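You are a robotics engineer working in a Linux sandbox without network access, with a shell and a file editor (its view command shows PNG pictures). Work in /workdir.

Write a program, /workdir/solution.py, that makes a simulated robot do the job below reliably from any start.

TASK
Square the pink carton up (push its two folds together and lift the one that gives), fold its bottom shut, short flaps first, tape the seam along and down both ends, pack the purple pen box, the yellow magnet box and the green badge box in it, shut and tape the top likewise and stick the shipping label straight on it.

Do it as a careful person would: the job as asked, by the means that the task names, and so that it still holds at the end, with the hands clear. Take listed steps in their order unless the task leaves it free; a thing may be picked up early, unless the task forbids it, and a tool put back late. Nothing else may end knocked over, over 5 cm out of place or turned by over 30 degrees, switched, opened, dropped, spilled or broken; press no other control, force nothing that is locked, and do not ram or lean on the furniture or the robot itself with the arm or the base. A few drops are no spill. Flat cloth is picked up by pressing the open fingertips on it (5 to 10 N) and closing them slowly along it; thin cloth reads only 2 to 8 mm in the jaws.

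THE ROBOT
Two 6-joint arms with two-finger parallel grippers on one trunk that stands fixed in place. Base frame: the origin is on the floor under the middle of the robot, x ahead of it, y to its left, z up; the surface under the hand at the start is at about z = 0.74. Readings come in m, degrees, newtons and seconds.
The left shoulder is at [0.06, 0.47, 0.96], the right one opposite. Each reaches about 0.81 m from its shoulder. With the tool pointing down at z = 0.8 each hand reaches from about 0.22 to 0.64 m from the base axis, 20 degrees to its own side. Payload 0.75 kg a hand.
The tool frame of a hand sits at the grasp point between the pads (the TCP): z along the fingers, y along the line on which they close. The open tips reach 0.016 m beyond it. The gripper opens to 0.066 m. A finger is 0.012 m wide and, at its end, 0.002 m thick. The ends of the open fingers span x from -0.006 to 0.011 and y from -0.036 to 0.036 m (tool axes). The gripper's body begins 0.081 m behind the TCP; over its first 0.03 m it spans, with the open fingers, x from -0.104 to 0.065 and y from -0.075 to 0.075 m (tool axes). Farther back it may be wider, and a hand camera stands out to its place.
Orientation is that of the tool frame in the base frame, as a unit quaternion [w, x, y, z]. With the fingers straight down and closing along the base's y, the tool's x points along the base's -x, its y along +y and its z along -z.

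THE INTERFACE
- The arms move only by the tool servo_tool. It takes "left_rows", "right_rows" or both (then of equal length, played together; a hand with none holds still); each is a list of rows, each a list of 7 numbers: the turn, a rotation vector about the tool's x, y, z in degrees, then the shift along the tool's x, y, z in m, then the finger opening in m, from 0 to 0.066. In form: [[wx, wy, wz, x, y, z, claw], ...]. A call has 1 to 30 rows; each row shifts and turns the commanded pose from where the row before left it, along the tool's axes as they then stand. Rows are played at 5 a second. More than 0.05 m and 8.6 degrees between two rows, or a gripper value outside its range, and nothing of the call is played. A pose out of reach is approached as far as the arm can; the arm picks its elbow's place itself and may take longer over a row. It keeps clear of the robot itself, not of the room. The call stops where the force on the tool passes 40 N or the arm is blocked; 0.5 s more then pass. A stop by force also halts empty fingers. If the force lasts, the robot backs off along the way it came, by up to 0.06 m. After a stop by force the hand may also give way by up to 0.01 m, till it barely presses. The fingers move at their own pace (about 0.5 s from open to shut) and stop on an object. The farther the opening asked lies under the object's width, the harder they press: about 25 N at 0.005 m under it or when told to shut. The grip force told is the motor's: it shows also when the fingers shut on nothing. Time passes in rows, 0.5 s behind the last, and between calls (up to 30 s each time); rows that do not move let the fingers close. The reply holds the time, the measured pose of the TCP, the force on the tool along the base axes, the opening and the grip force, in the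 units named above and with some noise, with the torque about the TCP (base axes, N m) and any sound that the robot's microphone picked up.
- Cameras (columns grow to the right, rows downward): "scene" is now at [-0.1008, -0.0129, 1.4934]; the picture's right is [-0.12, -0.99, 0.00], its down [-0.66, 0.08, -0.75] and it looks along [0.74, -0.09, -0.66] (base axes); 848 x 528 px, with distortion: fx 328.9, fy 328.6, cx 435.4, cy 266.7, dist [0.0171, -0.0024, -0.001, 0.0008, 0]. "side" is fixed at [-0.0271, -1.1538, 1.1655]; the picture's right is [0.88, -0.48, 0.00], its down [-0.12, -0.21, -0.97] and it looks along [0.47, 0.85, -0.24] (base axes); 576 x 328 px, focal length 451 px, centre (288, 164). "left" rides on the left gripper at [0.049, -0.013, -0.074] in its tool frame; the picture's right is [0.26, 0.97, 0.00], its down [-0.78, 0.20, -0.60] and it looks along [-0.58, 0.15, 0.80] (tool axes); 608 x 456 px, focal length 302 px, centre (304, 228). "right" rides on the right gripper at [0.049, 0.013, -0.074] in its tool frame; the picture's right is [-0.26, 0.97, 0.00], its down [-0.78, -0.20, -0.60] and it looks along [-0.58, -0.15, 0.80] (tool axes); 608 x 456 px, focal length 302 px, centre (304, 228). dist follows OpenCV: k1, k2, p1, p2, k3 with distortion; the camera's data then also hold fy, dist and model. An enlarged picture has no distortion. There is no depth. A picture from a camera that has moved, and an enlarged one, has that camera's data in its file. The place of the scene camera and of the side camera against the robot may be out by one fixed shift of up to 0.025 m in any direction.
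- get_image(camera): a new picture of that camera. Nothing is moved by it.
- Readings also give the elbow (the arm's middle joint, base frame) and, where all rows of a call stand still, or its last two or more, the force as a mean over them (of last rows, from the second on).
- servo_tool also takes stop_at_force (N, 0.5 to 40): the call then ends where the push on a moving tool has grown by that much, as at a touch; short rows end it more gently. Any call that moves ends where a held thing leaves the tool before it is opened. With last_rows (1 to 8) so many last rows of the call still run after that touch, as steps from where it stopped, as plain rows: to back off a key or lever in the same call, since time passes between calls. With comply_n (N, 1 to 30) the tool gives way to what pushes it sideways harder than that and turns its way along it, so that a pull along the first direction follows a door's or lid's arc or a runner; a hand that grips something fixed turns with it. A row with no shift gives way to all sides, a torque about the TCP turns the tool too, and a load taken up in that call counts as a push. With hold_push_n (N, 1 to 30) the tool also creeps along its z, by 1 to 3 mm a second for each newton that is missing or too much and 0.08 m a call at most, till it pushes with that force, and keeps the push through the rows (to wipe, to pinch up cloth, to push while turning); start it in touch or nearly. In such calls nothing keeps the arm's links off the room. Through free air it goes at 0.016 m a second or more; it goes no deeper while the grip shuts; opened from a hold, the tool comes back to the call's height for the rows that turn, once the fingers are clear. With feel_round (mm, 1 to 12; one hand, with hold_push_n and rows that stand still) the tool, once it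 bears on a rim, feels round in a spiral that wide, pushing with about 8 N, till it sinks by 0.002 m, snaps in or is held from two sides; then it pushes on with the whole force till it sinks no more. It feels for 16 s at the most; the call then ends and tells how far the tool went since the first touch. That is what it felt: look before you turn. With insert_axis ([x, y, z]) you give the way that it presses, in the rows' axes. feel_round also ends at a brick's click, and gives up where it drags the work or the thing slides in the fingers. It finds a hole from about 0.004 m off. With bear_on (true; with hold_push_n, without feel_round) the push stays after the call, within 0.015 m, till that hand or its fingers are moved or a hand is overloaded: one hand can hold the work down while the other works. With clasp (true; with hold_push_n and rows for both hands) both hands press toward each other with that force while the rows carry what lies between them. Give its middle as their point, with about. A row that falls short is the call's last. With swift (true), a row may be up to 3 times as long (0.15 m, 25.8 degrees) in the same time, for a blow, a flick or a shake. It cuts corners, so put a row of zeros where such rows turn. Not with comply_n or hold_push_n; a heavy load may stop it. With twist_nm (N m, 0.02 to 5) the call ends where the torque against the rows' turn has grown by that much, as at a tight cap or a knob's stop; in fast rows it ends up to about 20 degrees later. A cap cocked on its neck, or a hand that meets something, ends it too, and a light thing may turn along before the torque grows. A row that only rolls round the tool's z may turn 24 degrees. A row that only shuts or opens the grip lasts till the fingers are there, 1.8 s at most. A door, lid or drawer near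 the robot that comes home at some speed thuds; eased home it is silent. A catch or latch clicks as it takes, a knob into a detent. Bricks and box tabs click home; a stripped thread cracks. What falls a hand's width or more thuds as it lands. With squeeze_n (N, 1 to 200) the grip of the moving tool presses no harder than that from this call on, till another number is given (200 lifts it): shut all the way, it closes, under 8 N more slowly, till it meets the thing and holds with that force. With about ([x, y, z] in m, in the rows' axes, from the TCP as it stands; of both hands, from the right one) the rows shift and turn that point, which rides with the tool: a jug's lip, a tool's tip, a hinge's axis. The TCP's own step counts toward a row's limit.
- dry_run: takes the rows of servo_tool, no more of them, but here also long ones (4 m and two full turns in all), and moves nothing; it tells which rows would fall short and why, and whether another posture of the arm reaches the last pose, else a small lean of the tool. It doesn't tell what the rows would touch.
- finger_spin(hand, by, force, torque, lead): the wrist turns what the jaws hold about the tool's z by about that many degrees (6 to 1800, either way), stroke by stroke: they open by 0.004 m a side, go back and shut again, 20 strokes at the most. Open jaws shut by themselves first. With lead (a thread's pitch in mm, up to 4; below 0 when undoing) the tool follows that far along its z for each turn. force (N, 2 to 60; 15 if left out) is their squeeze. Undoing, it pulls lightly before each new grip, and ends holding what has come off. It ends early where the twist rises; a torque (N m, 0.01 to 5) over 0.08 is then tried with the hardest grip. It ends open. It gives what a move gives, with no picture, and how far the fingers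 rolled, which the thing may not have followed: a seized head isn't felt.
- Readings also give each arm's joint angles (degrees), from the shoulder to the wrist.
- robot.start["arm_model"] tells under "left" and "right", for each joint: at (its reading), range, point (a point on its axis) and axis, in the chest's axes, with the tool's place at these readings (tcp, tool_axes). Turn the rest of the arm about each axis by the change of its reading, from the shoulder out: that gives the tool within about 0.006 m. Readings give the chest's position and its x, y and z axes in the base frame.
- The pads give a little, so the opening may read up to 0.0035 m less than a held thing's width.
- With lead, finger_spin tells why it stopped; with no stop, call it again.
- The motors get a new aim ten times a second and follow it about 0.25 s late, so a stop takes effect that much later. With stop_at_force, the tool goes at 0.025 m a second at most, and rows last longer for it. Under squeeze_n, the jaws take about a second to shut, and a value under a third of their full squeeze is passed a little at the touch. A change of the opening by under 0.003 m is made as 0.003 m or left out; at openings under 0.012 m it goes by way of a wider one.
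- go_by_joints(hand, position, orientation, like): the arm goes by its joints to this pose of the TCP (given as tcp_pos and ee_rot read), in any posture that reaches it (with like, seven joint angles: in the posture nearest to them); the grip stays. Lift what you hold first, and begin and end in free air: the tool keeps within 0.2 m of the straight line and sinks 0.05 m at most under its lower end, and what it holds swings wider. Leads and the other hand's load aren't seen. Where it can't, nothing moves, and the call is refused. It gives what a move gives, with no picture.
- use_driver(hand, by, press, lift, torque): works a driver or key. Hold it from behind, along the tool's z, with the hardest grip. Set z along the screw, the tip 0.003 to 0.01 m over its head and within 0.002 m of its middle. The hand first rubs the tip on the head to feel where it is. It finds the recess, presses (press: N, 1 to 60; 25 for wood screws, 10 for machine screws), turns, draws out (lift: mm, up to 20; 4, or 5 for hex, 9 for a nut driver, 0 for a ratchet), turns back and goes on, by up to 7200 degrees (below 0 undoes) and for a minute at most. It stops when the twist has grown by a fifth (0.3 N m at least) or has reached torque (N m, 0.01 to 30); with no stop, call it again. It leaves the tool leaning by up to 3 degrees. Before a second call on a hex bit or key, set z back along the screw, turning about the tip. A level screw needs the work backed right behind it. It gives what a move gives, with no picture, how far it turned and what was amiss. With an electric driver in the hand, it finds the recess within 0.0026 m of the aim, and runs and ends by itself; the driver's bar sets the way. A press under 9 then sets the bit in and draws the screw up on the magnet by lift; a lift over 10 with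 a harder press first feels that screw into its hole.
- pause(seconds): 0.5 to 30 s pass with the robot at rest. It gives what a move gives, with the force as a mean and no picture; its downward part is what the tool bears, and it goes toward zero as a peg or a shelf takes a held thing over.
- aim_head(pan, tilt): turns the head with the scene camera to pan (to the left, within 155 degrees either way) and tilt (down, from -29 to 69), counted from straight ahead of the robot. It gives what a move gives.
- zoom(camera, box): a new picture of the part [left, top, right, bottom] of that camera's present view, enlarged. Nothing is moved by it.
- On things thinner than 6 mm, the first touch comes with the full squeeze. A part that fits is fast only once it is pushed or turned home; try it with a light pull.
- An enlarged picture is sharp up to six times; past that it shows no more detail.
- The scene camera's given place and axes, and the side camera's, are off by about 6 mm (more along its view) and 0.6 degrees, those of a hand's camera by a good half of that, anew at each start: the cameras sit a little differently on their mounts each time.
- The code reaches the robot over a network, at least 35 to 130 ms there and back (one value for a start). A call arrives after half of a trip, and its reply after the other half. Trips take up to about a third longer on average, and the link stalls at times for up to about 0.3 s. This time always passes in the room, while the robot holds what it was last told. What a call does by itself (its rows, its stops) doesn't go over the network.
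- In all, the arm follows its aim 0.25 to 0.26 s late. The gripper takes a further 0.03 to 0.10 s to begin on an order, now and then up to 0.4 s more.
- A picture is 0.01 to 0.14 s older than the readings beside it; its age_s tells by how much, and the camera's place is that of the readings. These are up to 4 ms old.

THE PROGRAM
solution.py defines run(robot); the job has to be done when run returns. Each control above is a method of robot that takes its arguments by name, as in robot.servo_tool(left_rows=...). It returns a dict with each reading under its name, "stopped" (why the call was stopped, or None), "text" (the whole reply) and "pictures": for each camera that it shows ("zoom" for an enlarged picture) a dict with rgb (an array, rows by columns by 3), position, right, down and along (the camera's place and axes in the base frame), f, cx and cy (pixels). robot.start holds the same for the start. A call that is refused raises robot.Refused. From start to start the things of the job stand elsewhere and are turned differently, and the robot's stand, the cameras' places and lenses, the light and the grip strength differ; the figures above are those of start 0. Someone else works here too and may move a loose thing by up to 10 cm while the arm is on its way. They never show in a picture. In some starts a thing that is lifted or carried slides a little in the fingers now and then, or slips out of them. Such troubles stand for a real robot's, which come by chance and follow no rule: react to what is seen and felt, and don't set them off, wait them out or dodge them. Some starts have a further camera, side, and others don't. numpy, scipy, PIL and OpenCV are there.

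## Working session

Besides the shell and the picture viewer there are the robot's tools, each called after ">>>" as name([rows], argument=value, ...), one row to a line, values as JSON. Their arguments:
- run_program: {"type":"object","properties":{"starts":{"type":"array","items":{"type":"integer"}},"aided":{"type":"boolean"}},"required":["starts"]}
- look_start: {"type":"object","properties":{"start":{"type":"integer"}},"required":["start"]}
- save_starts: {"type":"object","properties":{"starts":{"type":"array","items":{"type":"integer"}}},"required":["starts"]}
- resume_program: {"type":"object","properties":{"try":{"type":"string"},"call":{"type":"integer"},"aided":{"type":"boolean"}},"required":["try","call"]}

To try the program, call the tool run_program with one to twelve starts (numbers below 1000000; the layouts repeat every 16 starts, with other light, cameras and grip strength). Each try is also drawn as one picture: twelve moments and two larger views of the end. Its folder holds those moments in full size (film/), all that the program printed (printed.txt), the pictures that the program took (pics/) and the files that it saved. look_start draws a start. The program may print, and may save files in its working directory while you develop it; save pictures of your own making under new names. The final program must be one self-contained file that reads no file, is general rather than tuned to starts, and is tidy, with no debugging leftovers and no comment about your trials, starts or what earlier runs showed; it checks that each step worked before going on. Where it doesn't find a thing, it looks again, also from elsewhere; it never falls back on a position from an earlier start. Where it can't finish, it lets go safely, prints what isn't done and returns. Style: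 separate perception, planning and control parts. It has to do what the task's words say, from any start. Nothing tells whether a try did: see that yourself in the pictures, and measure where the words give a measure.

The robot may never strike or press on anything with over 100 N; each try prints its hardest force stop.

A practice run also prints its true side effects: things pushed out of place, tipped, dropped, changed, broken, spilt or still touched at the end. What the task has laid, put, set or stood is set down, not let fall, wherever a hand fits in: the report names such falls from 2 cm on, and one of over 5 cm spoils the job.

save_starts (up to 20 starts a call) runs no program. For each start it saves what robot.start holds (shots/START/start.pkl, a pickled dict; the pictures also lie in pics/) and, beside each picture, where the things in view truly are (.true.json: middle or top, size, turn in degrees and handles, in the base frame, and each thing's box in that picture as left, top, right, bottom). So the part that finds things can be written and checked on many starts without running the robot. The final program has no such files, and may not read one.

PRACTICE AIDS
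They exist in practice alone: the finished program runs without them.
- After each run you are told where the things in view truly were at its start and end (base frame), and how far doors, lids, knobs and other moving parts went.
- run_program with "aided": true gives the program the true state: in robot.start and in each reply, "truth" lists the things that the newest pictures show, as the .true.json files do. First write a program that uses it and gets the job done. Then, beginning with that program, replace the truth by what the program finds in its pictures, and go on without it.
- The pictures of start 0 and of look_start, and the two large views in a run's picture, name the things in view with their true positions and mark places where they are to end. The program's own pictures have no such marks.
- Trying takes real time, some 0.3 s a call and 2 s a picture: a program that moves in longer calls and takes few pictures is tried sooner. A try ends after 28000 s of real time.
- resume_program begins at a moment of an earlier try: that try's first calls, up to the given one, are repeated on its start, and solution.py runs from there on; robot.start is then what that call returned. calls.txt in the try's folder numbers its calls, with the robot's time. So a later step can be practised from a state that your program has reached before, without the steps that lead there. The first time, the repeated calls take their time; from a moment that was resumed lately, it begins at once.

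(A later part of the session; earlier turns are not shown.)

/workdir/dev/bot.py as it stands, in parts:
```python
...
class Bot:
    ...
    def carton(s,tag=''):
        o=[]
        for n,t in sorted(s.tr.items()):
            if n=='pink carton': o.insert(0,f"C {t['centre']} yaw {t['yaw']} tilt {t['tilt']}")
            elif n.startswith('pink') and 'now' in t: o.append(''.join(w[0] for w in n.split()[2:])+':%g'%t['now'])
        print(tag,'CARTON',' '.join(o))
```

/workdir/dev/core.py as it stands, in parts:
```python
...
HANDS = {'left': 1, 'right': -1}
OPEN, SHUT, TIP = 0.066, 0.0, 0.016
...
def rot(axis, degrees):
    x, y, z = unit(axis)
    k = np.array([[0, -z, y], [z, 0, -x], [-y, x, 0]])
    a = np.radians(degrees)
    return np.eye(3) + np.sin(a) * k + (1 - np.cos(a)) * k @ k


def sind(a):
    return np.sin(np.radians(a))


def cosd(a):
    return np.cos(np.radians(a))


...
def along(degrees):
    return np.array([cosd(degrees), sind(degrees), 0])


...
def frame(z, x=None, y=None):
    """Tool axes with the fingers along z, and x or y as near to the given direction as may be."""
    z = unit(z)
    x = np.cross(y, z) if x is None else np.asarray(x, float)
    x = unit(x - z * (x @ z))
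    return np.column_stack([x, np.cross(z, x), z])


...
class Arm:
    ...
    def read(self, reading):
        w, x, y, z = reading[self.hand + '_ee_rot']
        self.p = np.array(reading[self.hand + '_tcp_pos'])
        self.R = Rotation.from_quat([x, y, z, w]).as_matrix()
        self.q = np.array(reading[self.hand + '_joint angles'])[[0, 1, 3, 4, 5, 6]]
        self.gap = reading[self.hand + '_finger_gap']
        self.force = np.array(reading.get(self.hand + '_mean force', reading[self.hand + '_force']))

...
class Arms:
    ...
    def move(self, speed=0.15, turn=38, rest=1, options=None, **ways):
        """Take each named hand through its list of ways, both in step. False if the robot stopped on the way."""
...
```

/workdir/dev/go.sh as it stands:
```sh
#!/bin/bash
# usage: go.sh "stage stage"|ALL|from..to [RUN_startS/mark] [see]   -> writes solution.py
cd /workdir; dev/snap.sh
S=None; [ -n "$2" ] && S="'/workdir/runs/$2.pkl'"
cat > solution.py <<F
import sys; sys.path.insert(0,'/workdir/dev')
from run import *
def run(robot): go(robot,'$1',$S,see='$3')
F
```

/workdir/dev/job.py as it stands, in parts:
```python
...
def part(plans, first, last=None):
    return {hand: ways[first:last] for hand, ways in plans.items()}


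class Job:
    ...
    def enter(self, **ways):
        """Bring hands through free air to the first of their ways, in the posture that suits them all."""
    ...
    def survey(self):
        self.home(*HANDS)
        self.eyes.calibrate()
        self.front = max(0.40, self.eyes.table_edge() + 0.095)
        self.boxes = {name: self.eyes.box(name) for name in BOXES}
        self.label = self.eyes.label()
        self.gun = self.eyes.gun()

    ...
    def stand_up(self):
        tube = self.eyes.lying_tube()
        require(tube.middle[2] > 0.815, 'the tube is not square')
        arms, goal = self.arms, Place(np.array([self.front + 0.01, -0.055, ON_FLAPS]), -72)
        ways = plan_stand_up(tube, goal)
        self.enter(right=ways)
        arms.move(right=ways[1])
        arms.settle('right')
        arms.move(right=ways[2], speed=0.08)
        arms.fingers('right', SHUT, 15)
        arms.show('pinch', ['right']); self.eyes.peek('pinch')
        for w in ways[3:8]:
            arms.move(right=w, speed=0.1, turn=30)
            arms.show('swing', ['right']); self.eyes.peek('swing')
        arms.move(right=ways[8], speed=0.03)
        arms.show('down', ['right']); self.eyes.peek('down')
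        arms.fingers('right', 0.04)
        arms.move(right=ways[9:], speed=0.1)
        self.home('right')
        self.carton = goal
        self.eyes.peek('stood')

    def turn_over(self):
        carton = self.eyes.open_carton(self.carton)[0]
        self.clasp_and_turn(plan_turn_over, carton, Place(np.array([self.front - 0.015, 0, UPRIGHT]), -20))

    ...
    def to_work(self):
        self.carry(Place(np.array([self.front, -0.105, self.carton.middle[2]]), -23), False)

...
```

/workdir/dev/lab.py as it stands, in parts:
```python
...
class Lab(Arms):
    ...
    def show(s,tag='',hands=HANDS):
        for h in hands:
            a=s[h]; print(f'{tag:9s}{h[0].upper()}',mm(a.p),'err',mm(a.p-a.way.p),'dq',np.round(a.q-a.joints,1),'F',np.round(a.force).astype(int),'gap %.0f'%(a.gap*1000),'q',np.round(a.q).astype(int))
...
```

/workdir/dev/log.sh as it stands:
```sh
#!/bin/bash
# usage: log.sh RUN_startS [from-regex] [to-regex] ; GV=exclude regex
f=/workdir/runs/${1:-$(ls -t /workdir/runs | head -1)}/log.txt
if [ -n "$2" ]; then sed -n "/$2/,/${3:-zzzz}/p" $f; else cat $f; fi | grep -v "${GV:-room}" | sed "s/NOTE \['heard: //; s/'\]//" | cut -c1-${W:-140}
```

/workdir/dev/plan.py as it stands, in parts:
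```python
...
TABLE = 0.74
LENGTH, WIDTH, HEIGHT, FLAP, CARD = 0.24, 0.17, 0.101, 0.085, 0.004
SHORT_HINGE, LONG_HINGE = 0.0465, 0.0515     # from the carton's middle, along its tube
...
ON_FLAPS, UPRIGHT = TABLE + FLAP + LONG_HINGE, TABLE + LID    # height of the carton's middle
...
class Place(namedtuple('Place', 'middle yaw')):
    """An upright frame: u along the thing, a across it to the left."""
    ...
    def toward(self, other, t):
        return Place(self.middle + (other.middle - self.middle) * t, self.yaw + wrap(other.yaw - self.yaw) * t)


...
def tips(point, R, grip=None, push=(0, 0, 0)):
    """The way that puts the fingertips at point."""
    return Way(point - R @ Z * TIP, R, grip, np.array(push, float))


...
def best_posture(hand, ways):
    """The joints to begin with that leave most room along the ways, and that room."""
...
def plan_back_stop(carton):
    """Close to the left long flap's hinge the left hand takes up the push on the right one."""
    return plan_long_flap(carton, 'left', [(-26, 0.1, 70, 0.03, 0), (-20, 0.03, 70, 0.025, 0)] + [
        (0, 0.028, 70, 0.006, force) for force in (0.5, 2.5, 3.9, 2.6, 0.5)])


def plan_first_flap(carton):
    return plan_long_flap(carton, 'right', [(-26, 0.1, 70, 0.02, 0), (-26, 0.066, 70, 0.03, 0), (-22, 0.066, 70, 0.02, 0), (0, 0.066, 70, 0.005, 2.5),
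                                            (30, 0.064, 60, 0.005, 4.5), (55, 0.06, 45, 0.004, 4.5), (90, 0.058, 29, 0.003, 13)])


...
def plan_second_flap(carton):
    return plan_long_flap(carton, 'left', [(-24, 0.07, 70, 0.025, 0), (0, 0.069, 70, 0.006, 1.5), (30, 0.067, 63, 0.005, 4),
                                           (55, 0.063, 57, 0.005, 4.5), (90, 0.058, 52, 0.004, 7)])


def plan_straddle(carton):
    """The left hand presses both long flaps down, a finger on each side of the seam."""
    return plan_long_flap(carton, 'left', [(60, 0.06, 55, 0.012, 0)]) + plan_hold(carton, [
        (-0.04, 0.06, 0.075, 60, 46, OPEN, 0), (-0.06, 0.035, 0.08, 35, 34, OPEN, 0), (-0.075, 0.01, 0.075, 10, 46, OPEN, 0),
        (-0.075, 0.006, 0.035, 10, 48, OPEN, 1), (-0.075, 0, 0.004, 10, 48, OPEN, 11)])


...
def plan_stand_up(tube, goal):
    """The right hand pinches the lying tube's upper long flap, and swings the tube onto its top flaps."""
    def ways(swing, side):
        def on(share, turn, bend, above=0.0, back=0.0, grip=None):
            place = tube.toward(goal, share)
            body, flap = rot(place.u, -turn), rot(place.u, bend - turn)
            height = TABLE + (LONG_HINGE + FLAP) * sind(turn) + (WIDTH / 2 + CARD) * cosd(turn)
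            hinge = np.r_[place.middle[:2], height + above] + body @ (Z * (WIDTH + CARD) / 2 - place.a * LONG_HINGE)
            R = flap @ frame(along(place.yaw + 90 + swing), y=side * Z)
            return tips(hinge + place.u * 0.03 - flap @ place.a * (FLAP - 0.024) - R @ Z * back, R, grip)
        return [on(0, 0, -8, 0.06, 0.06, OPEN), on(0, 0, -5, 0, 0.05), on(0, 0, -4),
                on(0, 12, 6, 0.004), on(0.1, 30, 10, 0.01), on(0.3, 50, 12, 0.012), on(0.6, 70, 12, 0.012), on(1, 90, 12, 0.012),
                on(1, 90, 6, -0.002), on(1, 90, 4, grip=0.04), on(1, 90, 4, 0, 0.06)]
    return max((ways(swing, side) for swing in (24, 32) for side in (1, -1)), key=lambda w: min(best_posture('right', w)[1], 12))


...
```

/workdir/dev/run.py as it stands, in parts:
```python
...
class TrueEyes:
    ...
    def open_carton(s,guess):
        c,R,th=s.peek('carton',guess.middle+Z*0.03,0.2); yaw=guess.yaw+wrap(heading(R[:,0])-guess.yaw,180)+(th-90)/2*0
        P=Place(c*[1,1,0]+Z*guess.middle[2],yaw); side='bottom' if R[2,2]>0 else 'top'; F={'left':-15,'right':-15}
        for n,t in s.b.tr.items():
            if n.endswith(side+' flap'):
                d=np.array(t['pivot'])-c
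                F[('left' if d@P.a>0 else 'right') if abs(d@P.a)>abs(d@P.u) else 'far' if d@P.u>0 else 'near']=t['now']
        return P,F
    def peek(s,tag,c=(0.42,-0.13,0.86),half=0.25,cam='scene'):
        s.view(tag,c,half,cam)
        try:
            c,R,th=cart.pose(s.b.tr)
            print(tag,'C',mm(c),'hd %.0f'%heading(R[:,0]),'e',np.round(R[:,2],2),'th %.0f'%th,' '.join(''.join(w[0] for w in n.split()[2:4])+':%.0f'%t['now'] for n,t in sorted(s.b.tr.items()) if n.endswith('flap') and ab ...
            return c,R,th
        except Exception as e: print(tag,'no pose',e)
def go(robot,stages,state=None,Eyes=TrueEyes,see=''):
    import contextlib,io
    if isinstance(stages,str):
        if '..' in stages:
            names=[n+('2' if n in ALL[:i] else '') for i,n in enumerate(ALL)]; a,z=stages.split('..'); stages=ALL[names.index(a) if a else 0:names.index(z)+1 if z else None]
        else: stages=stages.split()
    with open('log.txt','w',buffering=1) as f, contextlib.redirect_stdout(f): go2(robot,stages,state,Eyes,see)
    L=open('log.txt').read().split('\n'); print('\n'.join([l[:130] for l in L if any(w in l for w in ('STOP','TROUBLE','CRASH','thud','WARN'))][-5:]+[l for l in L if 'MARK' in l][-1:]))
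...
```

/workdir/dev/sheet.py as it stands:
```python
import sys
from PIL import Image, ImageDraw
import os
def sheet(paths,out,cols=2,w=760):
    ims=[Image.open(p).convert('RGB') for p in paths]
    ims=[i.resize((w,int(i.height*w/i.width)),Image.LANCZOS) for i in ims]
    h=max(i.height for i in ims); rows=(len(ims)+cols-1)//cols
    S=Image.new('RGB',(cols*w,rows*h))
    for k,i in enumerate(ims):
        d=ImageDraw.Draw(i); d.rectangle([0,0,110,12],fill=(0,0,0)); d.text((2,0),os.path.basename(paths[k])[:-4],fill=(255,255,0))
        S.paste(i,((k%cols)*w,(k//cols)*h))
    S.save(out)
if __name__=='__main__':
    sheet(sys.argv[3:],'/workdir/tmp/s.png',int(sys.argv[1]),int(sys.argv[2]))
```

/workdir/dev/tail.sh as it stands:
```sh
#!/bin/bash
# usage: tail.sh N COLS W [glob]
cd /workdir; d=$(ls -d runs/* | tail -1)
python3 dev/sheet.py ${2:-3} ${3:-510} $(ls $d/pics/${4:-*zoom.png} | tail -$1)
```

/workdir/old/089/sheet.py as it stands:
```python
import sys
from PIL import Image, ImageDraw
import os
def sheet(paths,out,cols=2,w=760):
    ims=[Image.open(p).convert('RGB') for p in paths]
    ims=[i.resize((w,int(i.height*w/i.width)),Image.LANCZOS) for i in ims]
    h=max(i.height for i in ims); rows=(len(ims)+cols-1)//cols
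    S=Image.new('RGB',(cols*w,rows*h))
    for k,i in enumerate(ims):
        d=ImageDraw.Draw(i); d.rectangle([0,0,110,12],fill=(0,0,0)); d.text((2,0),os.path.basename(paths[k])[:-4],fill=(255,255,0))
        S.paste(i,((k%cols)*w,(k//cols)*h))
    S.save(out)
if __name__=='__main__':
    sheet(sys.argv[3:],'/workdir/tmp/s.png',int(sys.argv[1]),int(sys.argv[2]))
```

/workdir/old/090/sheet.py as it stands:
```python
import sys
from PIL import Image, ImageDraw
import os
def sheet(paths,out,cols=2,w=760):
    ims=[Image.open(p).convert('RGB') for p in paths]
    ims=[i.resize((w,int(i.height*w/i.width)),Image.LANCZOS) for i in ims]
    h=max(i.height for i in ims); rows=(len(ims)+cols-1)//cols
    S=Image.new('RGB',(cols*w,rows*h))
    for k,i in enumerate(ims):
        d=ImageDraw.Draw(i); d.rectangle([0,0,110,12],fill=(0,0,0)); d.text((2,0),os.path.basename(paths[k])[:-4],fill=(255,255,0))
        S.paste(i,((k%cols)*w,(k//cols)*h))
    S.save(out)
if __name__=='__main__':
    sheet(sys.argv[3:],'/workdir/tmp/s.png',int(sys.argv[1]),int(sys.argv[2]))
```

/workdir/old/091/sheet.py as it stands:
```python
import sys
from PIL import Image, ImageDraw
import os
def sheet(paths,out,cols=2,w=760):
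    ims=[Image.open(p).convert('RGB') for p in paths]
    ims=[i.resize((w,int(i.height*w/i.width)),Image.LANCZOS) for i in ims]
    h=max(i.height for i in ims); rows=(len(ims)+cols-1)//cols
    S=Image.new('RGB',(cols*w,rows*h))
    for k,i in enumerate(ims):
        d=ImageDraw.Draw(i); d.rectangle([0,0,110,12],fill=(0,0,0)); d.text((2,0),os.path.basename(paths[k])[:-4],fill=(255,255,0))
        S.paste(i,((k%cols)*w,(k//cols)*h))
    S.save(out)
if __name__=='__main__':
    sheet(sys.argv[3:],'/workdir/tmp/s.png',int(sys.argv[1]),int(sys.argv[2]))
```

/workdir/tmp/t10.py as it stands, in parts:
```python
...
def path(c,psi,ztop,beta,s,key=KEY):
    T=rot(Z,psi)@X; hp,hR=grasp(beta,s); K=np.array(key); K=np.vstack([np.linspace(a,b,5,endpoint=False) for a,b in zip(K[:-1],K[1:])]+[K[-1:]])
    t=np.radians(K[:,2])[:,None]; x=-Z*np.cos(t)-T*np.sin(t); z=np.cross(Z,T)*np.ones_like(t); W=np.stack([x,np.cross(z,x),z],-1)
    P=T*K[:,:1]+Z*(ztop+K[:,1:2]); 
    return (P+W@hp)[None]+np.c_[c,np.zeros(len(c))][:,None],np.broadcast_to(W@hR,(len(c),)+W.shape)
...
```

```bash
cd /workdir; grep -h "^tube C" runs/*/log.txt | head; cat > tmp/t40.py <<'E'
import sys; sys.path.insert(0,'/workdir/dev')
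from plan import *
import itertools
def ways(tube,goal,swing,side,off,tilt=4):
    def on(share, turn, bend, above=0.0, back=0.0, grip=None):
        place = tube.toward(goal, share)
        body, flap = rot(place.u, -turn), rot(place.u, bend - turn)
        height = TABLE + (LONG_HINGE + FLAP) * sind(turn) + (WIDTH / 2 + CARD) * cosd(turn)
        hinge = np.r_[place.middle[:2], height + above] + body @ (Z * (WIDTH + CARD) / 2 - place.a * LONG_HINGE)
        R = flap @ frame(along(place.yaw + 90 + swing), y=side * Z)
        return tips(hinge + place.u * off - flap @ place.a * (FLAP - 0.024) - R @ Z * back, R, grip)
    return [on(0, 0, -8, 0.06, 0.06, OPEN), on(0, 0, -5, 0, 0.05), on(0, 0, -4),
            on(0, 12, 6, 0.004), on(0.1, 30, 10, 0.01), on(0.3, 50, 12, 0.012), on(0.6, 70, 12, 0.012), on(1, 90, 12, 0.012),
            on(1, 90, 6, -0.002), on(1, 90, 4, grip=0.04), on(1, 90, 4, 0, 0.06)]
res=[]
for hand,gy,gyaw,off,gx in itertools.product(HANDS,(-.04,-.06,-.09),(-72,-82),(0,.03,.05),(0,-.02)):
    s=-HANDS[hand]; worst=[]
    for x,y,yaw in itertools.product((.40,.425),(-.14,-.2),(-98,-82)):
        worst.append(max(best_posture(hand,ways(Place(np.array([x,y,.827]),yaw),Place(np.array([x+gx,gy,ON_FLAPS]),gyaw),s*sw,side,s*off))[1] for sw in (15,24,32) for side in (1,-1)))
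    res.append((min(worst),hand,gy,gyaw,off,gx,np.round(worst)))
for r in sorted(res,key=lambda r:-r[0])[:22]: print(r)
E
time python3 tmp/t40.py
```

```text
tube C [ 421 -165  828] hd -95 e [-1.    0.09  0.  ] th 88 
tube C [ 437 -181  828] hd -93 e [-1.    0.05 -0.  ] th 90 
tube C [ 414 -231  747] hd -87 e [-1.   -0.04 -0.  ] th 2 
tube C [ 420 -183  828] hd -85 e [-1.   -0.09 -0.  ] th 90 
tube C [ 420 -183  828] hd -85 e [-1.   -0.09 -0.  ] th 90 
(np.float64(12.72618375034969), 'left', -0.04, -72, 0.05, 0, array([25., 24., 23., 13., 22., 23., 20., 13.]))
(np.float64(12.72618375034969), 'left', -0.04, -72, 0.05, -0.02, array([25., 24., 23., 13., 23., 23., 23., 13.]))
(np.float64(12.72618375034969), 'left', -0.04, -82, 0.05, -0.02, array([23., 24., 23., 13., 15., 23., 18., 13.]))
(np.float64(12.72618375034969), 'left', -0.06, -72, 0.05, 0, array([24., 24., 22., 13., 16., 23., 19., 13.]))
(np.float64(12.72618375034969), 'left', -0.06, -72, 0.05, -0.02, array([25., 24., 23., 13., 22., 23., 20., 13.]))
(np.float64(12.72618375034969), 'left', -0.06, -82, 0.05, -0.02, array([18., 24., 20., 13., 13., 23., 18., 13.]))
(np.float64(12.72618375034969), 'left', -0.09, -72, 0.05, 0, array([18., 24., 21., 13., 16., 20., 19., 13.]))
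(np.float64(12.72618375034969), 'left', -0.09, -72, 0.05, -0.02, array([19., 24., 22., 13., 16., 23., 19., 13.]))
(np.float64(12.593612272811399), 'left', -0.09, -82, 0.05, -0.02, array([15., 24., 20., 13., 13., 13., 13., 13.]))
(np.float64(12.143828837097658), 'left', -0.06, -82, 0.05, 0, array([14., 24., 20., 13., 12., 17., 17., 13.]))
(np.float64(11.68019295065237), 'left', -0.04, -82, 0.05, 0, array([18., 24., 19., 13., 12., 23., 18., 13.]))
(np.float64(8.456523045037912), 'right', -0.09, -82, 0.03, -0.02, array([24., 13., 21., 10., 13.,  8., 12., 10.]))
(np.float64(7.8413337760948), 'left', -0.04, -72, 0.03, 0, array([22., 21., 23.,  8., 17., 20., 21.,  8.]))
(np.float64(7.8413337760948), 'left', -0.04, -72, 0.03, -0.02, array([25., 21., 23.,  8., 20., 20., 21.,  8.]))
(np.float64(7.8413337760948), 'left', -0.04, -82, 0.03, 0, array([16., 21., 24.,  8., 14., 15., 15.,  8.]))
(np.float64(7.8413337760948), 'left', -0.04, -82, 0.03, -0.02, array([17., 21., 22.,  8., 15., 20., 19.,  8.]))
(np.float64(7.8413337760948), 'left', -0.06, -72, 0.03, 0, array([19., 21., 22.,  8., 17., 20., 19.,  8.]))
(np.float64(7.8413337760948), 'left', -0.06, -72, 0.03, -0.02, array([22., 21., 23.,  8., 17., 20., 21.,  8.]))
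(np.float64(7.8413337760948), 'left', -0.06, -82, 0.03, -0.02, array([17., 21., 21.,  8., 15., 16., 16.,  8.]))
(np.float64(7.8413337760948), 'left', -0.09, -72, 0.03, -0.02, array([20., 21., 20.,  8., 17., 18., 12.,  8.]))
(np.float64(5.4302257106444785), 'left', -0.09, -72, 0.03, 0, array([19., 20., 17.,  8.,  7.,  7.,  7.,  5.]))
(np.float64(5.3960549999594285), 'right', -0.06, -82, 0.05, -0.02, array([20., 11., 20.,  6., 12.,  5.,  5.,  5.]))
real	0m23.255s
user	0m23.409s
sys	0m0.035s
```

```bash
cd /workdir; python3 - <<'E'
p='/workdir/dev/plan.py'; s=open(p).read()
s=s.replace('"""The right hand pinches the lying','"""The left hand pinches the lying').replace("frame(along(place.yaw + 90 + swing), y=side * Z)","frame(along(place.yaw + 90 - swing), y=side * Z)").replace("hinge + place.u * 0.03 - flap","hinge - place.u * 0.045 - flap")
s=s.replace("for swing in (24, 32) for side in (1, -1)), key=lambda w: min(best_posture('right', w)[1], 12))","for swing in (15, 24, 32) for side in (1, -1)), key=lambda w: min(best_posture('left', w)[1], 12))")
open(p,'w').write(s)
p='/workdir/dev/job.py'; s=open(p).read()
a=s.index("        arms, goal = self.arms, Place(np.array([self.front + 0.01, -0.055, ON_FLAPS]), -72)"); b=s.index('    def turn_over')
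s=s[:a]+s[a:b].replace("right","left").replace("self.front + 0.01","self.front")+s[b:]
open(p,'w').write(s)
E
dev/go.sh "stand_up to_side" 091_start5/overbend
```

```text
(no output)
```

>>> resume_program(try="091_start5", call=75, aided=true)

```text
start 5: the program ran to its end; ended at 164 s after 38 calls; force stops 0; side effects: none; picture: runs/094_start5/film.png
truly, at the start (base frame, m): pink carton middle [0.401, -0.122, 0.742], turned -82.0 degrees; purple pen box middle [0.436, 0.176, 0.755], turned -10.0 degrees; pink carton inside top [0.357, -0.128, 0.828], turned -82.0 degrees; yellow magnet box middle [0.483, 0.081, 0.756], turned -35.0 degrees; green badge box middle [0.449, 0.291, 0.758], turned 64.0 degrees; shipping label middle [0.629, 0.096, 0.815], turned -72.0 degrees; pink carton left bottom flap middle [0.307, -0.1, 0.749], turned to 0.0 degrees (shut 90.0, open 0.0); pink carton front bottom flap middle [0.308, -0.135, 0.742], turned to 0.0 degrees (shut 90.0, open 0.0); pink carton left wall middle [0.396, -0.087, 0.749], turned to 2.0 degrees (shut 90.0, open 0.0); pink carton back bottom flap middle [0.332, -0.303, 0.752], turned to 0.0 degrees (shut 90.0, open 0.0); pink carton back wall middle [0.425, -0.29, 0.752], turned to 178.0 degrees (shut 90.0, open 0.0); pink carton left top flap middle [0.485, -0.074, 0.749], turned to 0.0 degrees (shut 90.0, open 0.0); pink carton front top flap middle [0.494, -0.108, 0.742], turned to 0.0 degrees (shut 90.0, open 0.0); pink carton right bottom flap middle [0.341, -0.337, 0.745], turned to -0.0 degrees (shut 90.0, open 0.0); pink carton right wall middle [0.43, -0.325, 0.745], turned to 2.0 degrees (shut 90.0, open 0.0); pink carton back top flap middle [0.518, -0.276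, 0.752], turned to 0.0 degrees (shut 90.0, open 0.0)
truly, at the end (base frame, m): pink carton middle [0.317, -0.058, 0.876], turned -71.0 degrees; purple pen box middle [0.46, 0.398, 0.755], turned -15.0 degrees; pink carton inside top [0.399, -0.03, 0.921], turned -71.0 degrees; yellow magnet box middle [0.383, 0.348, 0.756], turned -15.0 degrees; green badge box middle [0.449, 0.291, 0.758], turned 64.0 degrees; shipping label middle [0.629, 0.096, 0.815], turned -72.0 degrees; pink carton right bottom flap middle [0.44, -0.153, 0.966], turned to 0.4 degrees (shut 90.0, open 0.0); teal tape gun middle [0.494, -0.516, 0.769], turned 10.0 degrees; pink carton right wall middle [0.441, -0.153, 0.876], turned to 84.6 degrees (shut 90.0, open 0.0); pink carton left bottom flap middle [0.362, 0.078, 0.966], turned to -0.1 degrees (shut 90.0, open 0.0); pink carton front bottom flap middle [0.308, -0.061, 0.969], turned to -13.2 degrees (shut 90.0, open 0.0); pink carton left wall middle [0.362, 0.078, 0.876], turned to 84.6 degrees (shut 90.0, open 0.0)
truly, parts that move: pink carton left bottom flap turns from 90 (shut) to 0 (open) degrees: 0 at the start, -0.1 to 0 on the way, -0.1 at the end; pink carton front bottom flap turns from 90 (shut) to 0 (open) degrees: 0 at the start, -31.4 to 1.1 on the way, -13.2 at the end; pink carton left wall turns from 90 (shut) to 0 (open) degrees: 2 at the start, 2 to 110.2 on the way, 84.6 at the end; pink carton back bottom flap turns from 90 (shut) to 0 (open) degrees: 0 at the start, -43.4 to 3.2 on the way, -19.8 at the end; pink carton back wall turns from 90 (shut) to 0 (open) degrees: 178 at the start, 69.8 to 178 on the way, 95.4 at the end; pink carton left top flap turns from 90 (shut) to 0 (open) degrees: 0 at the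 start, 0 to 1.2 on the way, 1.2 at the end; pink carton front top flap turns from 90 (shut) to 0 (open) degrees: 0 at the start, 0 to 4.6 on the way, 1.2 at the end; pink carton right bottom flap turns from 90 (shut) to 0 (open) degrees: -0 at the start, -0 to 0.4 on the way, 0.4 at the end
MARK to_side call 113 t 163.5
```

```bash
cd /workdir; W=170 dev/log.sh 094_start5; dev/tail.sh 10 4 400
```

```text
tube C [ 420 -183  828] hd -85 e [-1.   -0.09 -0.  ] th 90 
pinch    L [ 291 -145  921] err [ 2 -2  0] dq [-0.2  0.5 -0.4 -0.8 -0.2 -0.4] F [0 2 2] gap 3 q [ 86  57  61 -99  67  30]
pinch C [ 421 -184  829] hd -85 e [-1.   -0.09 -0.  ] th 89 
swing    L [ 310 -141  951] err [  1   0 -12] dq [-0.1  0.9  0.1  0.4 -0.4 -0.1] F [ 0 -1 -2] gap 3 q [ 84  53  61 -95  64  25]
swing C [ 427 -180  845] hd -85 e [-0.99 -0.09  0.12] th 89 
swing    L [ 342 -126 1008] err [  1   1 -14] dq [-0.1  0.7  1.   0.  -0.5  0.5] F [ 1 -1 -4] gap 3 q [ 79  44  58 -75  58  10]
swing C [ 430 -165  877] hd -84 e [-0.92 -0.11  0.37] th 89 
swing    L [ 383  -98 1043] err [  3  -1 -13] dq [-0.1  1.1  0.2 -0.1 -0.1  0.2] F [ 0 -1 -2] gap 3 q [ 72  40  48 -48  60  -9]
swing C [ 435 -140  894] hd -80 e [-0.78 -0.14  0.61] th 89 
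swing    L [ 425  -48 1052] err [ 5  3 -1] dq [-0.4  0.4 -0.5 -0.3  0.3 -0.5] F [-1  2 -3] gap 3 q [ 61  37  44 -23  67 -20]
swing C [ 445 -110  897] hd -76 e [-0.61 -0.15  0.78] th 98 bb:-5 ft:5
swing    L [ 458   20 1023] err [6 4 9] dq [-0.8 -0.4 -0.7  0.2  0.3 -0.6] F [1 0 2] gap 3 q [ 49  32  55  -1  66 -25]
swing C [434 -78 888] hd -70 e [-0.16 -0.06  0.99] th 110 
down     L [ 462   20 1001] err [3 2 0] dq [-0.3  0.3 -0.5 -0.   0.3  0.2] F [-3  4 -1] gap 3 q [ 47  35  52   5  68 -27]
down C [420 -82 878] hd -69 e [-0.02 -0.01  1.  ] th 108 bb:3 ft:3
stood C [422 -80 876] hd -66 e [-0.  0.  1.] th 100 
MARK stand_up call 100 t 135.7
carton C [422 -80 876] hd -66 e [-0.  0.  1.] th 100 
pinch    L [483  35 993] err [-3  0 -6] dq [ 0.1  0.1  0.7  0.  -0.1 -0.1] F [-1  1  1] gap 4 q [ 38  30  70  34  51 -40]
pinch    R [ 317  -55 1001] err [ 1  0 -3] dq [-0.1  0.3  0.3 -0.  -0.3 -0. ] F [ 0 -1  0] gap 3 q [ 54  19  76  12  75 118]
MARK to_side call 113 t 163.5
```

View /workdir/tmp/s.png

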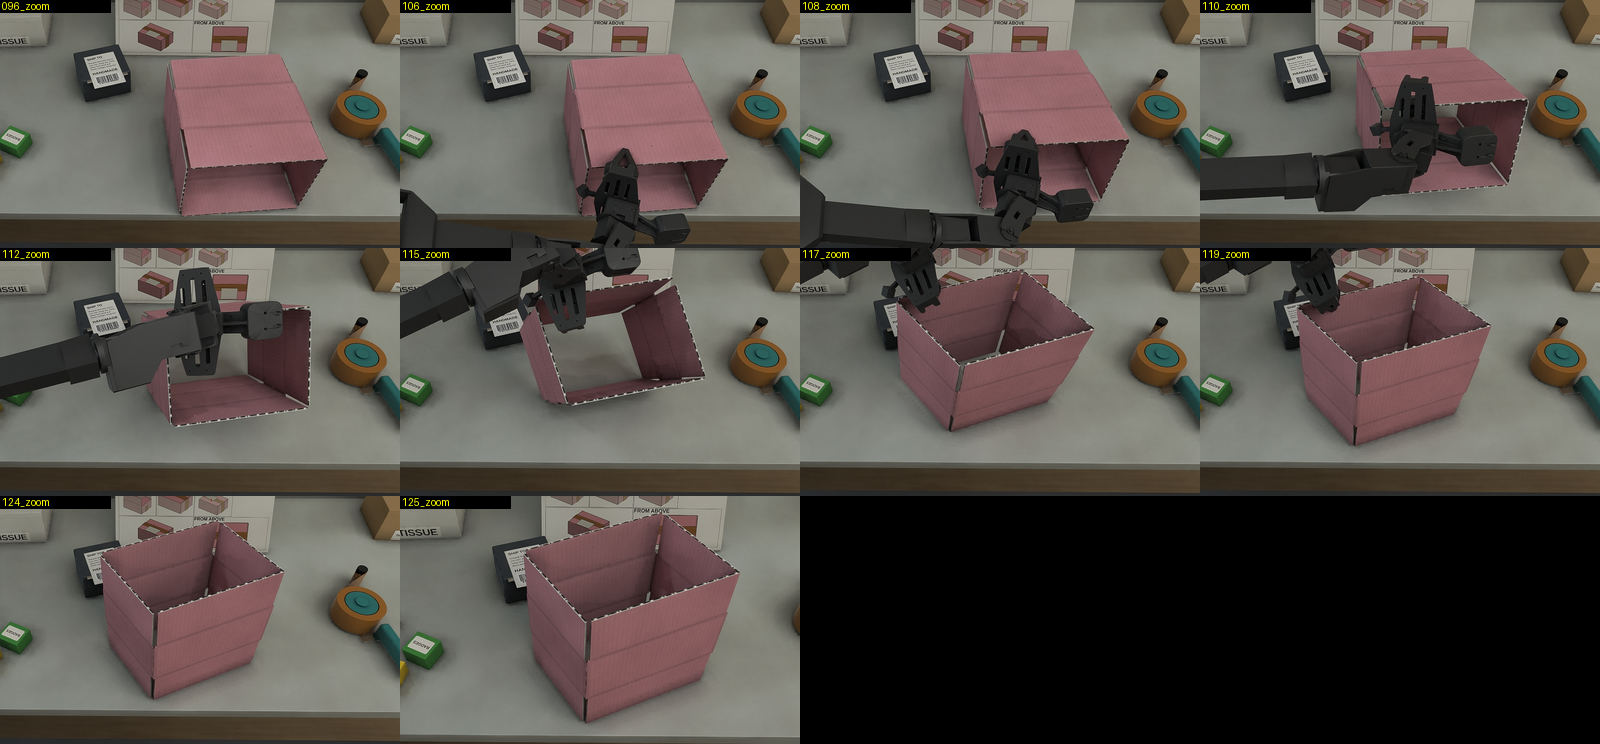

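```bash
cd /workdir; python3 - <<'E'
p='/workdir/dev/plan.py'; s=open(p).read()
a=s.index("        return [on(0, 0, -8, 0.06"); b=s.index("    return max((ways(swing, side)")
s=s[:a]+'''        return [on(0, 0, -8, 0.06, 0.06, OPEN), on(0, 0, -5, 0, 0.05), on(0, 0, -4),
                on(0, 8, 0, 0.012), on(0.1, 28, 2, 0.02), on(0.3, 50, 2, 0.02), on(0.65, 70, 2, 0.02), on(1, 90, 2, 0.018),
                on(1, 90, 0, -0.002), on(1, 90, 0, grip=0.04), on(1, 90, 0, 0, 0.06)]
'''+s[b:]
open(p,'w').write(s)
p='/workdir/dev/job.py'; s=open(p).read()
s=s.replace('''        for w in ways[3:8]:
            arms.move(left=w, speed=0.1, turn=30)
            arms.show('swing', ['left']); self.eyes.peek('swing')
''','''        arms.move(left=ways[3:8], speed=0.1, turn=30)
        arms.show('swing', ['left']); self.eyes.peek('swing')
''')
open(p,'w').write(s)
E
cd dev; python3 - <<'E'
from plan import *
for x in (.40,.43):
  print([round(best_posture('left',plan_stand_up(Place(np.array([x,y,.827]),yaw),Place(np.array([min(x,.425),-.055,ON_FLAPS]),-72)))[1]) for y in (-.13,-.2) for yaw in (-100,-80)])
E
cd ..; W=170 dev/log.sh 091_start0 "MARK shut_short " "MARK shut_long "
cat > solution.py <<'E'
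import sys; sys.path.insert(0,'/workdir/dev')
from run import *
def st(j):
    arms=j.arms
    j.carton=carton=j.eyes.open_carton(j.carton)[0]
    plans={'left':plan_back_stop(carton),'right':plan_first_flap(carton)}
    j.enter(right=plans['right'], left=plans['left'] + plan_second_flap(carton) + plan_straddle(carton))
    for k in range(1,7):
        arms.move(**job.part(plans,k,k+1),speed=0.06); arms.show(str(k)); j.eyes.peek(str(k),carton.middle+Z*.05,.2)
def run(robot): go(robot,[st],'/workdir/runs/091_start0/to_work.pkl')
E
```

```text
[18, 18, 23, 9]
[16, 23, 13, 9]
MARK shut_short call 120 t 215.7
carton C [391 -57 876] hd -77 e [-0.  0.  1.] th 88 fb:-20 rb:106
pinch    L [468  40 991] err [-7 -4 -8] dq [0.6 0.6 0.4 0.3 0.3 0.2] F [-1  0  0] gap 3 q [ 37  33  63  34  64 -47]
pinch    R [271 -20 998] err [ 2 -1 -3] dq [-0.1  0.1  0.4 -0.3 -0.4 -0. ] F [1 0 1] gap 4 q [ 65  15  84   0  62 140]
MARK to_work call 132 t 240.7
carton C [ 385 -106  876] hd -24 e [ 0. -0.  1.] th 88 fb:-14 lb:99 rb:95
wedge    L [422  -6 962] err [-2 -1  1] dq [ 0.1  0.1 -0.   0.2  0.2  0.3] F [-2  3  0] gap 40 q [  35   42   70   76   70 -107]
wedge C [ 381 -110  876] hd -22 e [-0. -0.  1.] th 88 bb:-13 fb:-14 lb:99 rb:95
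first    L [452  16 959] err [28 21 -2] dq [-3.3  0.4 -0.4 -0.1 -0.2  0.6] F [1 8 0] gap 40 q [  32   42   70   76   69 -106]
first    R [ 348 -145  925] err [ -3 -14 -20] dq [-0.6  1.3  1.3 -1.4  1.3  0.8] F [-6 -9  3] gap 40 q [ 44   6 113  15  39 -31]
carton C [ 500 -115  888] hd -28 e [-0.07 -0.13  0.99] th 88 bb:-13 fb:4 lb:98 rb:95
TROUBLE shut_long the left arm does not reach [0.52  0.022 0.975]
trouble C [ 496 -110  881] hd -25 e [-0.02 -0.05  1.  ] th 88 bb:-13 fb:-3 lb:98 rb:95
```

>>> resume_program(try="091_start0", call=132, aided=true)

```text
start 0: the program ran to its end; ended at 258 s after 17 calls; force stops 0; side effects: order carton is still touched; order carton back is still touched; order carton back bottom is still touched; order carton front bottom is still touched; picture: runs/095_start0/film.png
truly, at the start (base frame, m): pink carton middle [0.484, -0.111, 0.742], turned -94.0 degrees; purple pen box middle [0.449, 0.227, 0.755], turned 104.0 degrees; pink carton inside top [0.44, -0.108, 0.828], turned -94.0 degrees; yellow magnet box middle [0.347, 0.117, 0.756], turned 147.0 degrees; green badge box middle [0.484, 0.087, 0.758], turned -165.0 degrees; shipping label middle [0.653, 0.113, 0.815], turned -112.0 degrees; pink carton back bottom flap middle [0.379, -0.274, 0.752], turned to 0.0 degrees (shut 90.0, open 0.0); pink carton front bottom flap middle [0.39, -0.104, 0.742], turned to 0.0 degrees (shut 90.0, open 0.0); pink carton left bottom flap middle [0.397, -0.069, 0.749], turned to 0.0 degrees (shut 90.0, open 0.0); pink carton right bottom flap middle [0.38, -0.309, 0.745], turned to -0.0 degrees (shut 90.0, open 0.0); pink carton back wall middle [0.473, -0.28, 0.752], turned to 178.0 degrees (shut 90.0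, open 0.0); pink carton left wall middle [0.486, -0.076, 0.749], turned to 2.0 degrees (shut 90.0, open 0.0); pink carton right wall middle [0.47, -0.315, 0.745], turned to 2.0 degrees (shut 90.0, open 0.0); pink carton back top flap middle [0.566, -0.286, 0.752], turned to 0.0 degrees (shut 90.0, open 0.0); pink carton left top flap middle [0.576, -0.082, 0.749], turned to 0.0 degrees (shut 90.0, open 0.0); pink carton front top flap middle [0.578, -0.117, 0.742], turned to 0.0 degrees (shut 90.0, open 0.0)
truly, at the end (base frame, m): pink carton middle [0.437, -0.181, 0.875], turned -28.0 degrees; purple pen box middle [0.466, 0.275, 0.755], turned 166.0 degrees; pink carton inside top [0.474, -0.111, 0.933], turned -28.0 degrees; yellow magnet box middle [0.46, 0.376, 0.756], turned 166.0 degrees; green badge box middle [0.374, 0.424, 0.758], turned 166.0 degrees; shipping label middle [0.653, 0.113, 0.815], turned -112.0 degrees; pink carton left bottom flap middle [0.407, -0.076, 0.928], turned to 98.6 degrees (shut 90.0, open 0.0); pink carton back bottom flap middle [0.521, -0.037, 0.996], turned to -12.4 degrees (shut 90.0, open 0.0); pink carton front bottom flap middle [0.432, -0.19, 0.968], turned to 5.0 degrees (shut 90.0, open 0.0); pink carton back wall middle [0.524, -0.032, 0.903], turned to 92.3 degrees (shut 90.0, open 0.0); pink carton left wall middle [0.373, -0.049, 0.889], turned to 87.7 degrees (shut 90.0, open 0.0); pink carton back top flap middle [0.53, -0.02, 0.81], turned to 1.0 degrees (shut 90.0, open 0.0); pink carton front top flap middle [0.444, -0.169, 0.782], turned to -1.7 degrees (shut 90.0, open 0.0); pink carton left top flap middle [0.38, -0.037, 0.8], turned to -0.0 degrees (shut 90.0, open 0.0); pink carton right bottom flap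 middle [0.548, -0.148, 0.932], turned to 95.1 degrees (shut 90.0, open 0.0); pink carton right wall middle [0.588, -0.164, 0.889], turned to 87.7 degrees (shut 90.0, open 0.0)
truly, parts that move: pink carton back bottom flap turns from 90 (shut) to 0 (open) degrees: 0 at the start, -39.6 to 0 on the way, -12.4 at the end; pink carton front bottom flap turns from 90 (shut) to 0 (open) degrees: 0 at the start, -42.3 to 5 on the way, 5 at the end; pink carton left bottom flap turns from 90 (shut) to 0 (open) degrees: 0 at the start, 0 to 161.9 on the way, 98.6 at the end; pink carton right bottom flap turns from 90 (shut) to 0 (open) degrees: -0 at the start, -0 to 155.8 on the way, 95.1 at the end; pink carton back wall turns from 90 (shut) to 0 (open) degrees: 178 at the start, 45 to 178 on the way, 92.3 at the end; pink carton left wall turns from 90 (shut) to 0 (open) degrees: 2 at the start, 2 to 135 on the way, 87.7 at the end; pink carton right wall turns from 90 (shut) to 0 (open) degrees: 2 at the start, 2 to 135 on the way, 87.7 at the end; pink carton back top flap turns from 90 (shut) to 0 (open) degrees: 0 at the start, -0.5 to 2.8 on the way, 1 at the end
MARK st call 149 t 257.5
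```

```bash
cd /workdir; W=170 dev/log.sh; dev/tail.sh 6 3 530
```

```text
carton C [ 385 -106  876] hd -24 e [ 0. -0.  1.] th 88 fb:-14 lb:99 rb:95
1        L [436  21 953] err [1 1 0] dq [-0.1 -0.1  0.1 -0.1  0.   0.6] F [-1  0  1] gap 40 q [  32   42   72   76   72 -109]
1        R [ 301 -240  978] err [ 0  1 -2] dq [ 0.5  0.2 -0.1  0.1 -0.7  0.5] F [0 0 1] gap 40 q [  20  -18  154  109   45 -135]
1 C [ 385 -106  876] hd -24 e [ 0. -0.  1.] th 88 bb:-13 fb:-14 lb:99 rb:95
2        L [422  -6 962] err [-2 -1  0] dq [ 0.1  0.1 -0.  -0.   0.2  0.1] F [-2  2  0] gap 40 q [  35   42   70   76   70 -107]
2        R [ 308 -230  985] err [ 1  0 -2] dq [-0.1  0.6 -0.2 -0.1  0.2 -0.1] F [-2  0  0] gap 40 q [  22  -17  151  109   44 -134]
2 C [ 381 -110  876] hd -22 e [-0.  0.  1.] th 88 bb:-13 fb:-14 lb:99 rb:95
3        L [419 -10 962] err [-5 -4  0] dq [ 0.6  0.1 -0.1  0.2 -0.1  0.1] F [ 0  2 -1] gap 40 q [  36   42   70   76   70 -107]
3        R [ 323 -194  998] err [ 0  1 -2] dq [ 0.1  0.4 -0.2 -0.3  0.   0.4] F [-3 -2  0] gap 40 q [  29  -13  145  113   38 -132]
3 C [ 396 -128  912] hd -27 e [0.26 0.09 0.96] th 88 bb:-11 fb:-11 lb:99 rb:95
4        L [441  10 958] err [17 15 -4] dq [-2.1  0.1  0.2 -0.6 -0.2  0. ] F [ 3 14 -4] gap 40 q [  33   42   70   75   69 -107]
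4        R [ 338 -170  986] err [ 2 -5 -8] dq [-0.6  0.5  0.5 -0.9 -0.3 -0.2] F [ -7 -15   2] gap 40 q [  35   -9  135   92   25 -109]
4 C [ 458 -126  906] hd -26 e [0.2  0.12 0.97] th 88 bb:-12 fb:-14 lb:99 rb:95
5        L [453  20 956] err [29 25 -6] dq [-3.7  0.3  0.1 -0.7 -0.1  0. ] F [ 6 13  0] gap 40 q [  31   42   70   75   70 -107]
5        R [ 343 -155  960] err [ -3 -10 -17] dq [-0.9  0.9  1.1 -1.5  1.3  0.1] F [ -9 -15  -1] gap 40 q [ 40  -3 124  42  27 -59]
5 C [ 473 -110  889] hd -27 e [ 0.1  -0.04  0.99] th 88 bb:-12 fb:-14 lb:99 rb:95
6        L [454  20 958] err [30 25 -3] dq [-3.7  0.3 -0.2 -0.5 -0.1  0.1] F [ 3 12 -1] gap 40 q [  31   42   70   75   70 -107]
6        R [ 346 -146  927] err [ -6 -14 -18] dq [-0.7  0.9  1.5 -1.   2.  -0. ] F [-10 -14  10] gap 40 q [ 44   6 113  16  39 -32]
6 C [ 481 -107  889] hd -28 e [-0.07 -0.14  0.99] th 88 bb:-12 fb:5 lb:99 rb:95
MARK st call 149 t 257.5
```

View /workdir/tmp/s.png

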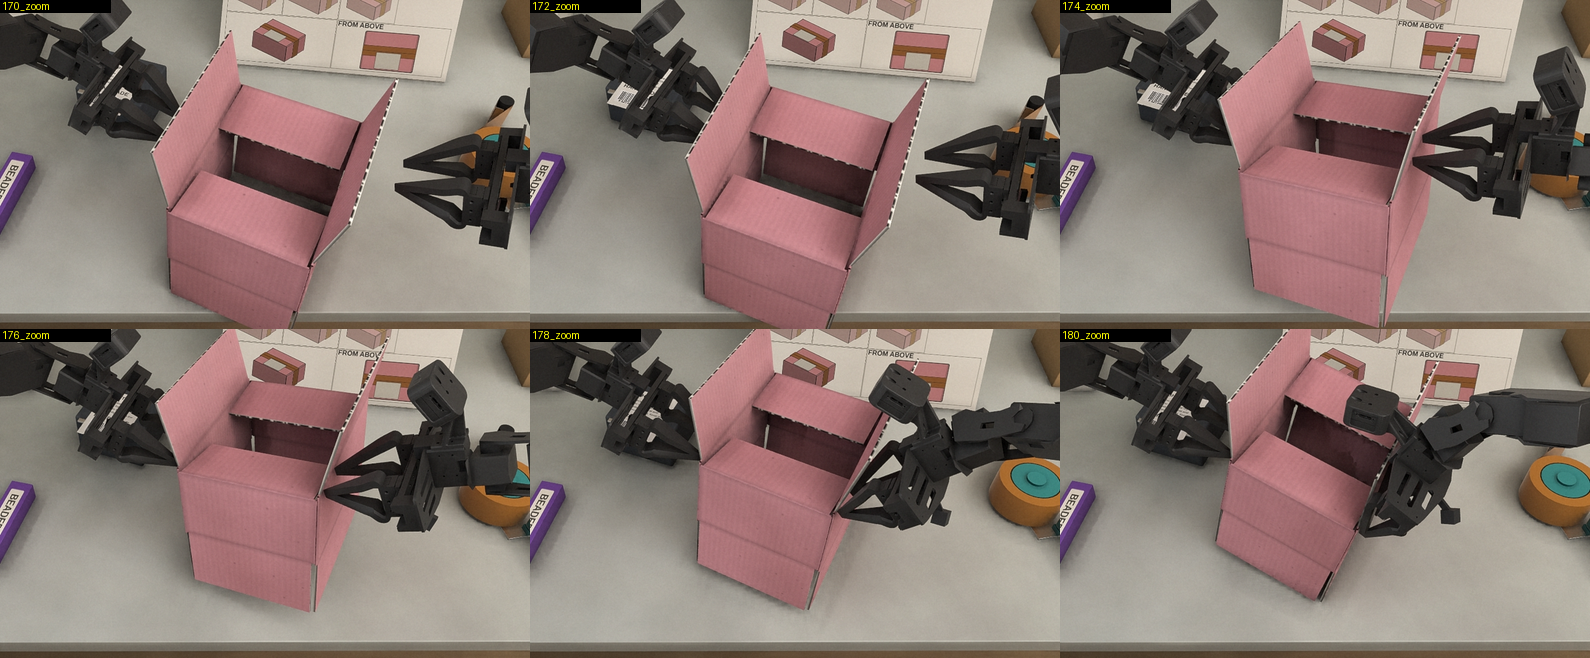

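```bash
cd /workdir; python3 - <<'E'
p='/workdir/dev/plan.py'; s=open(p).read()
s=s.replace("""[(-26, 0.1, 70, 0.03, 0), (-20, 0.03, 70, 0.025, 0)] + [
        (0, 0.028, 70, 0.006, force) for force in (0.5, 2.5, 3.9, 2.6, 0.5)])""","""[(0, 0.1, 70, 0.075, 0), (0, 0.03, 70, 0.04, 0), (0, 0.03, 70, 0.012, 0.3)] + [
        (0, radius, 70, 0.006, force) for radius, force in ((0.027, 2.5), (0.026, 3.9), (0.026, 2.6), (0.026, 0.5))])""")
s=s.replace("[(-26, 0.1, 70, 0.02, 0), (-26, 0.066, 70, 0.03, 0), (-22, 0.066, 70, 0.02, 0), (0, 0.066, 70, 0.005, 2.5),","[(0, 0.1, 70, 0.075, 0), (0, 0.068, 70, 0.06, 0), (0, 0.068, 70, 0.04, 0), (0, 0.065, 70, 0.005, 2.5),")
s=s.replace("(30, 0.064, 60, 0.005, 4.5), (55, 0.06, 45, 0.004, 4.5), (90, 0.058, 29, 0.003, 13)","(30, 0.062, 60, 0.005, 4.5), (55, 0.06, 45, 0.004, 4.5), (90, 0.058, 29, 0.003, 13)")
s=s.replace("[(-24, 0.07, 70, 0.025, 0), (0, 0.069, 70, 0.006, 1.5),","[(0, 0.069, 70, 0.055, 0), (0, 0.069, 70, 0.006, 1.5),")
open(p,'w').write(s)
E
```

```text
(no output)
```

>>> resume_program(try="091_start0", call=132, aided=true)

```text
start 0: the program ran to its end; ended at 258 s after 17 calls; force stops 0; side effects: order carton is still touched; order carton back is still touched; order carton back bottom is still touched; order carton front bottom is still touched; picture: runs/096_start0/film.png
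truly, at the start (base frame, m): pink carton middle [0.484, -0.111, 0.742], turned -94.0 degrees; purple pen box middle [0.449, 0.227, 0.755], turned 104.0 degrees; pink carton inside top [0.44, -0.108, 0.828], turned -94.0 degrees; yellow magnet box middle [0.347, 0.117, 0.756], turned 147.0 degrees; green badge box middle [0.484, 0.087, 0.758], turned -165.0 degrees; shipping label middle [0.653, 0.113, 0.815], turned -112.0 degrees; pink carton back bottom flap middle [0.379, -0.274, 0.752], turned to 0.0 degrees (shut 90.0, open 0.0); pink carton front bottom flap middle [0.39, -0.104, 0.742], turned to 0.0 degrees (shut 90.0, open 0.0); pink carton left bottom flap middle [0.397, -0.069, 0.749], turned to 0.0 degrees (shut 90.0, open 0.0); pink carton right bottom flap middle [0.38, -0.309, 0.745], turned to -0.0 degrees (shut 90.0, open 0.0); pink carton back wall middle [0.473, -0.28, 0.752], turned to 178.0 degrees (shut 90.0, open 0.0); pink carton left wall middle [0.486, -0.076, 0.749], turned to 2.0 degrees (shut 90.0, open 0.0); pink carton right wall middle [0.47, -0.315, 0.745], turned to 2.0 degrees (shut 90.0, open 0.0); pink carton back top flap middle [0.566, -0.286, 0.752], turned to 0.0 degrees (shut 90.0, open 0.0); pink carton left top flap middle [0.576, -0.082, 0.749], turned to 0.0 degrees (shut 90.0, open 0.0); pink carton front top flap middle [0.578, -0.117, 0.742], turned to 0.0 degrees (shut 90.0, open 0.0)
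truly, at the end (base frame, m): pink carton middle [0.437, -0.182, 0.875], turned -28.0 degrees; purple pen box middle [0.466, 0.275, 0.755], turned 166.0 degrees; pink carton inside top [0.475, -0.112, 0.932], turned -28.0 degrees; yellow magnet box middle [0.46, 0.376, 0.756], turned 166.0 degrees; green badge box middle [0.374, 0.424, 0.758], turned 166.0 degrees; shipping label middle [0.653, 0.113, 0.815], turned -112.0 degrees; pink carton left bottom flap middle [0.407, -0.077, 0.928], turned to 98.4 degrees (shut 90.0, open 0.0); pink carton back bottom flap middle [0.522, -0.037, 0.994], turned to -12.9 degrees (shut 90.0, open 0.0); pink carton front bottom flap middle [0.433, -0.191, 0.969], turned to 4.3 degrees (shut 90.0, open 0.0); pink carton back wall middle [0.524, -0.033, 0.901], turned to 92.3 degrees (shut 90.0, open 0.0); pink carton left wall middle [0.373, -0.05, 0.888], turned to 87.7 degrees (shut 90.0, open 0.0); pink carton back top flap middle [0.53, -0.022, 0.808], turned to 0.9 degrees (shut 90.0, open 0.0); pink carton front top flap middle [0.443, -0.171, 0.782], turned to -1.4 degrees (shut 90.0, open 0.0); pink carton left top flap middle [0.379, -0.039, 0.799], turned to -0.0 degrees (shut 90.0, open 0.0); pink carton right bottom flap middle [0.548, -0.149, 0.931], turned to 95.1 degrees (shut 90.0, open 0.0); pink carton right wall middle [0.588, -0.165, 0.888], turned to 87.7 degrees (shut 90.0, open 0.0)
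truly, parts that move: pink carton back bottom flap turns from 90 (shut) to 0 (open) degrees: 0 at the start, -12.9 to 0 on the way, -12.9 at the end; pink carton front bottom flap turns from 90 (shut) to 0 (open) degrees: 0 at the start, -14.4 to 4.3 on the way, 4.3 at the end; pink carton left bottom flap turns from 90 (shut) to 0 (open) degrees: 0 at the start, 0 to 98.7 on the way, 98.4 at the end; pink carton right bottom flap turns from 90 (shut) to 0 (open) degrees: -0 at the start, -0 to 95.1 on the way, 95.1 at the end; pink carton back wall turns from 90 (shut) to 0 (open) degrees: 178 at the start, 92.3 to 178 on the way, 92.3 at the end; pink carton left wall turns from 90 (shut) to 0 (open) degrees: 2 at the start, 2 to 87.7 on the way, 87.7 at the end; pink carton right wall turns from 90 (shut) to 0 (open) degrees: 2 at the start, 2 to 87.7 on the way, 87.7 at the end; pink carton back top flap turns from 90 (shut) to 0 (open) degrees: 0 at the start, 0 to 1 on the way, 0.9 at the end
MARK st call 149 t 257.6
```

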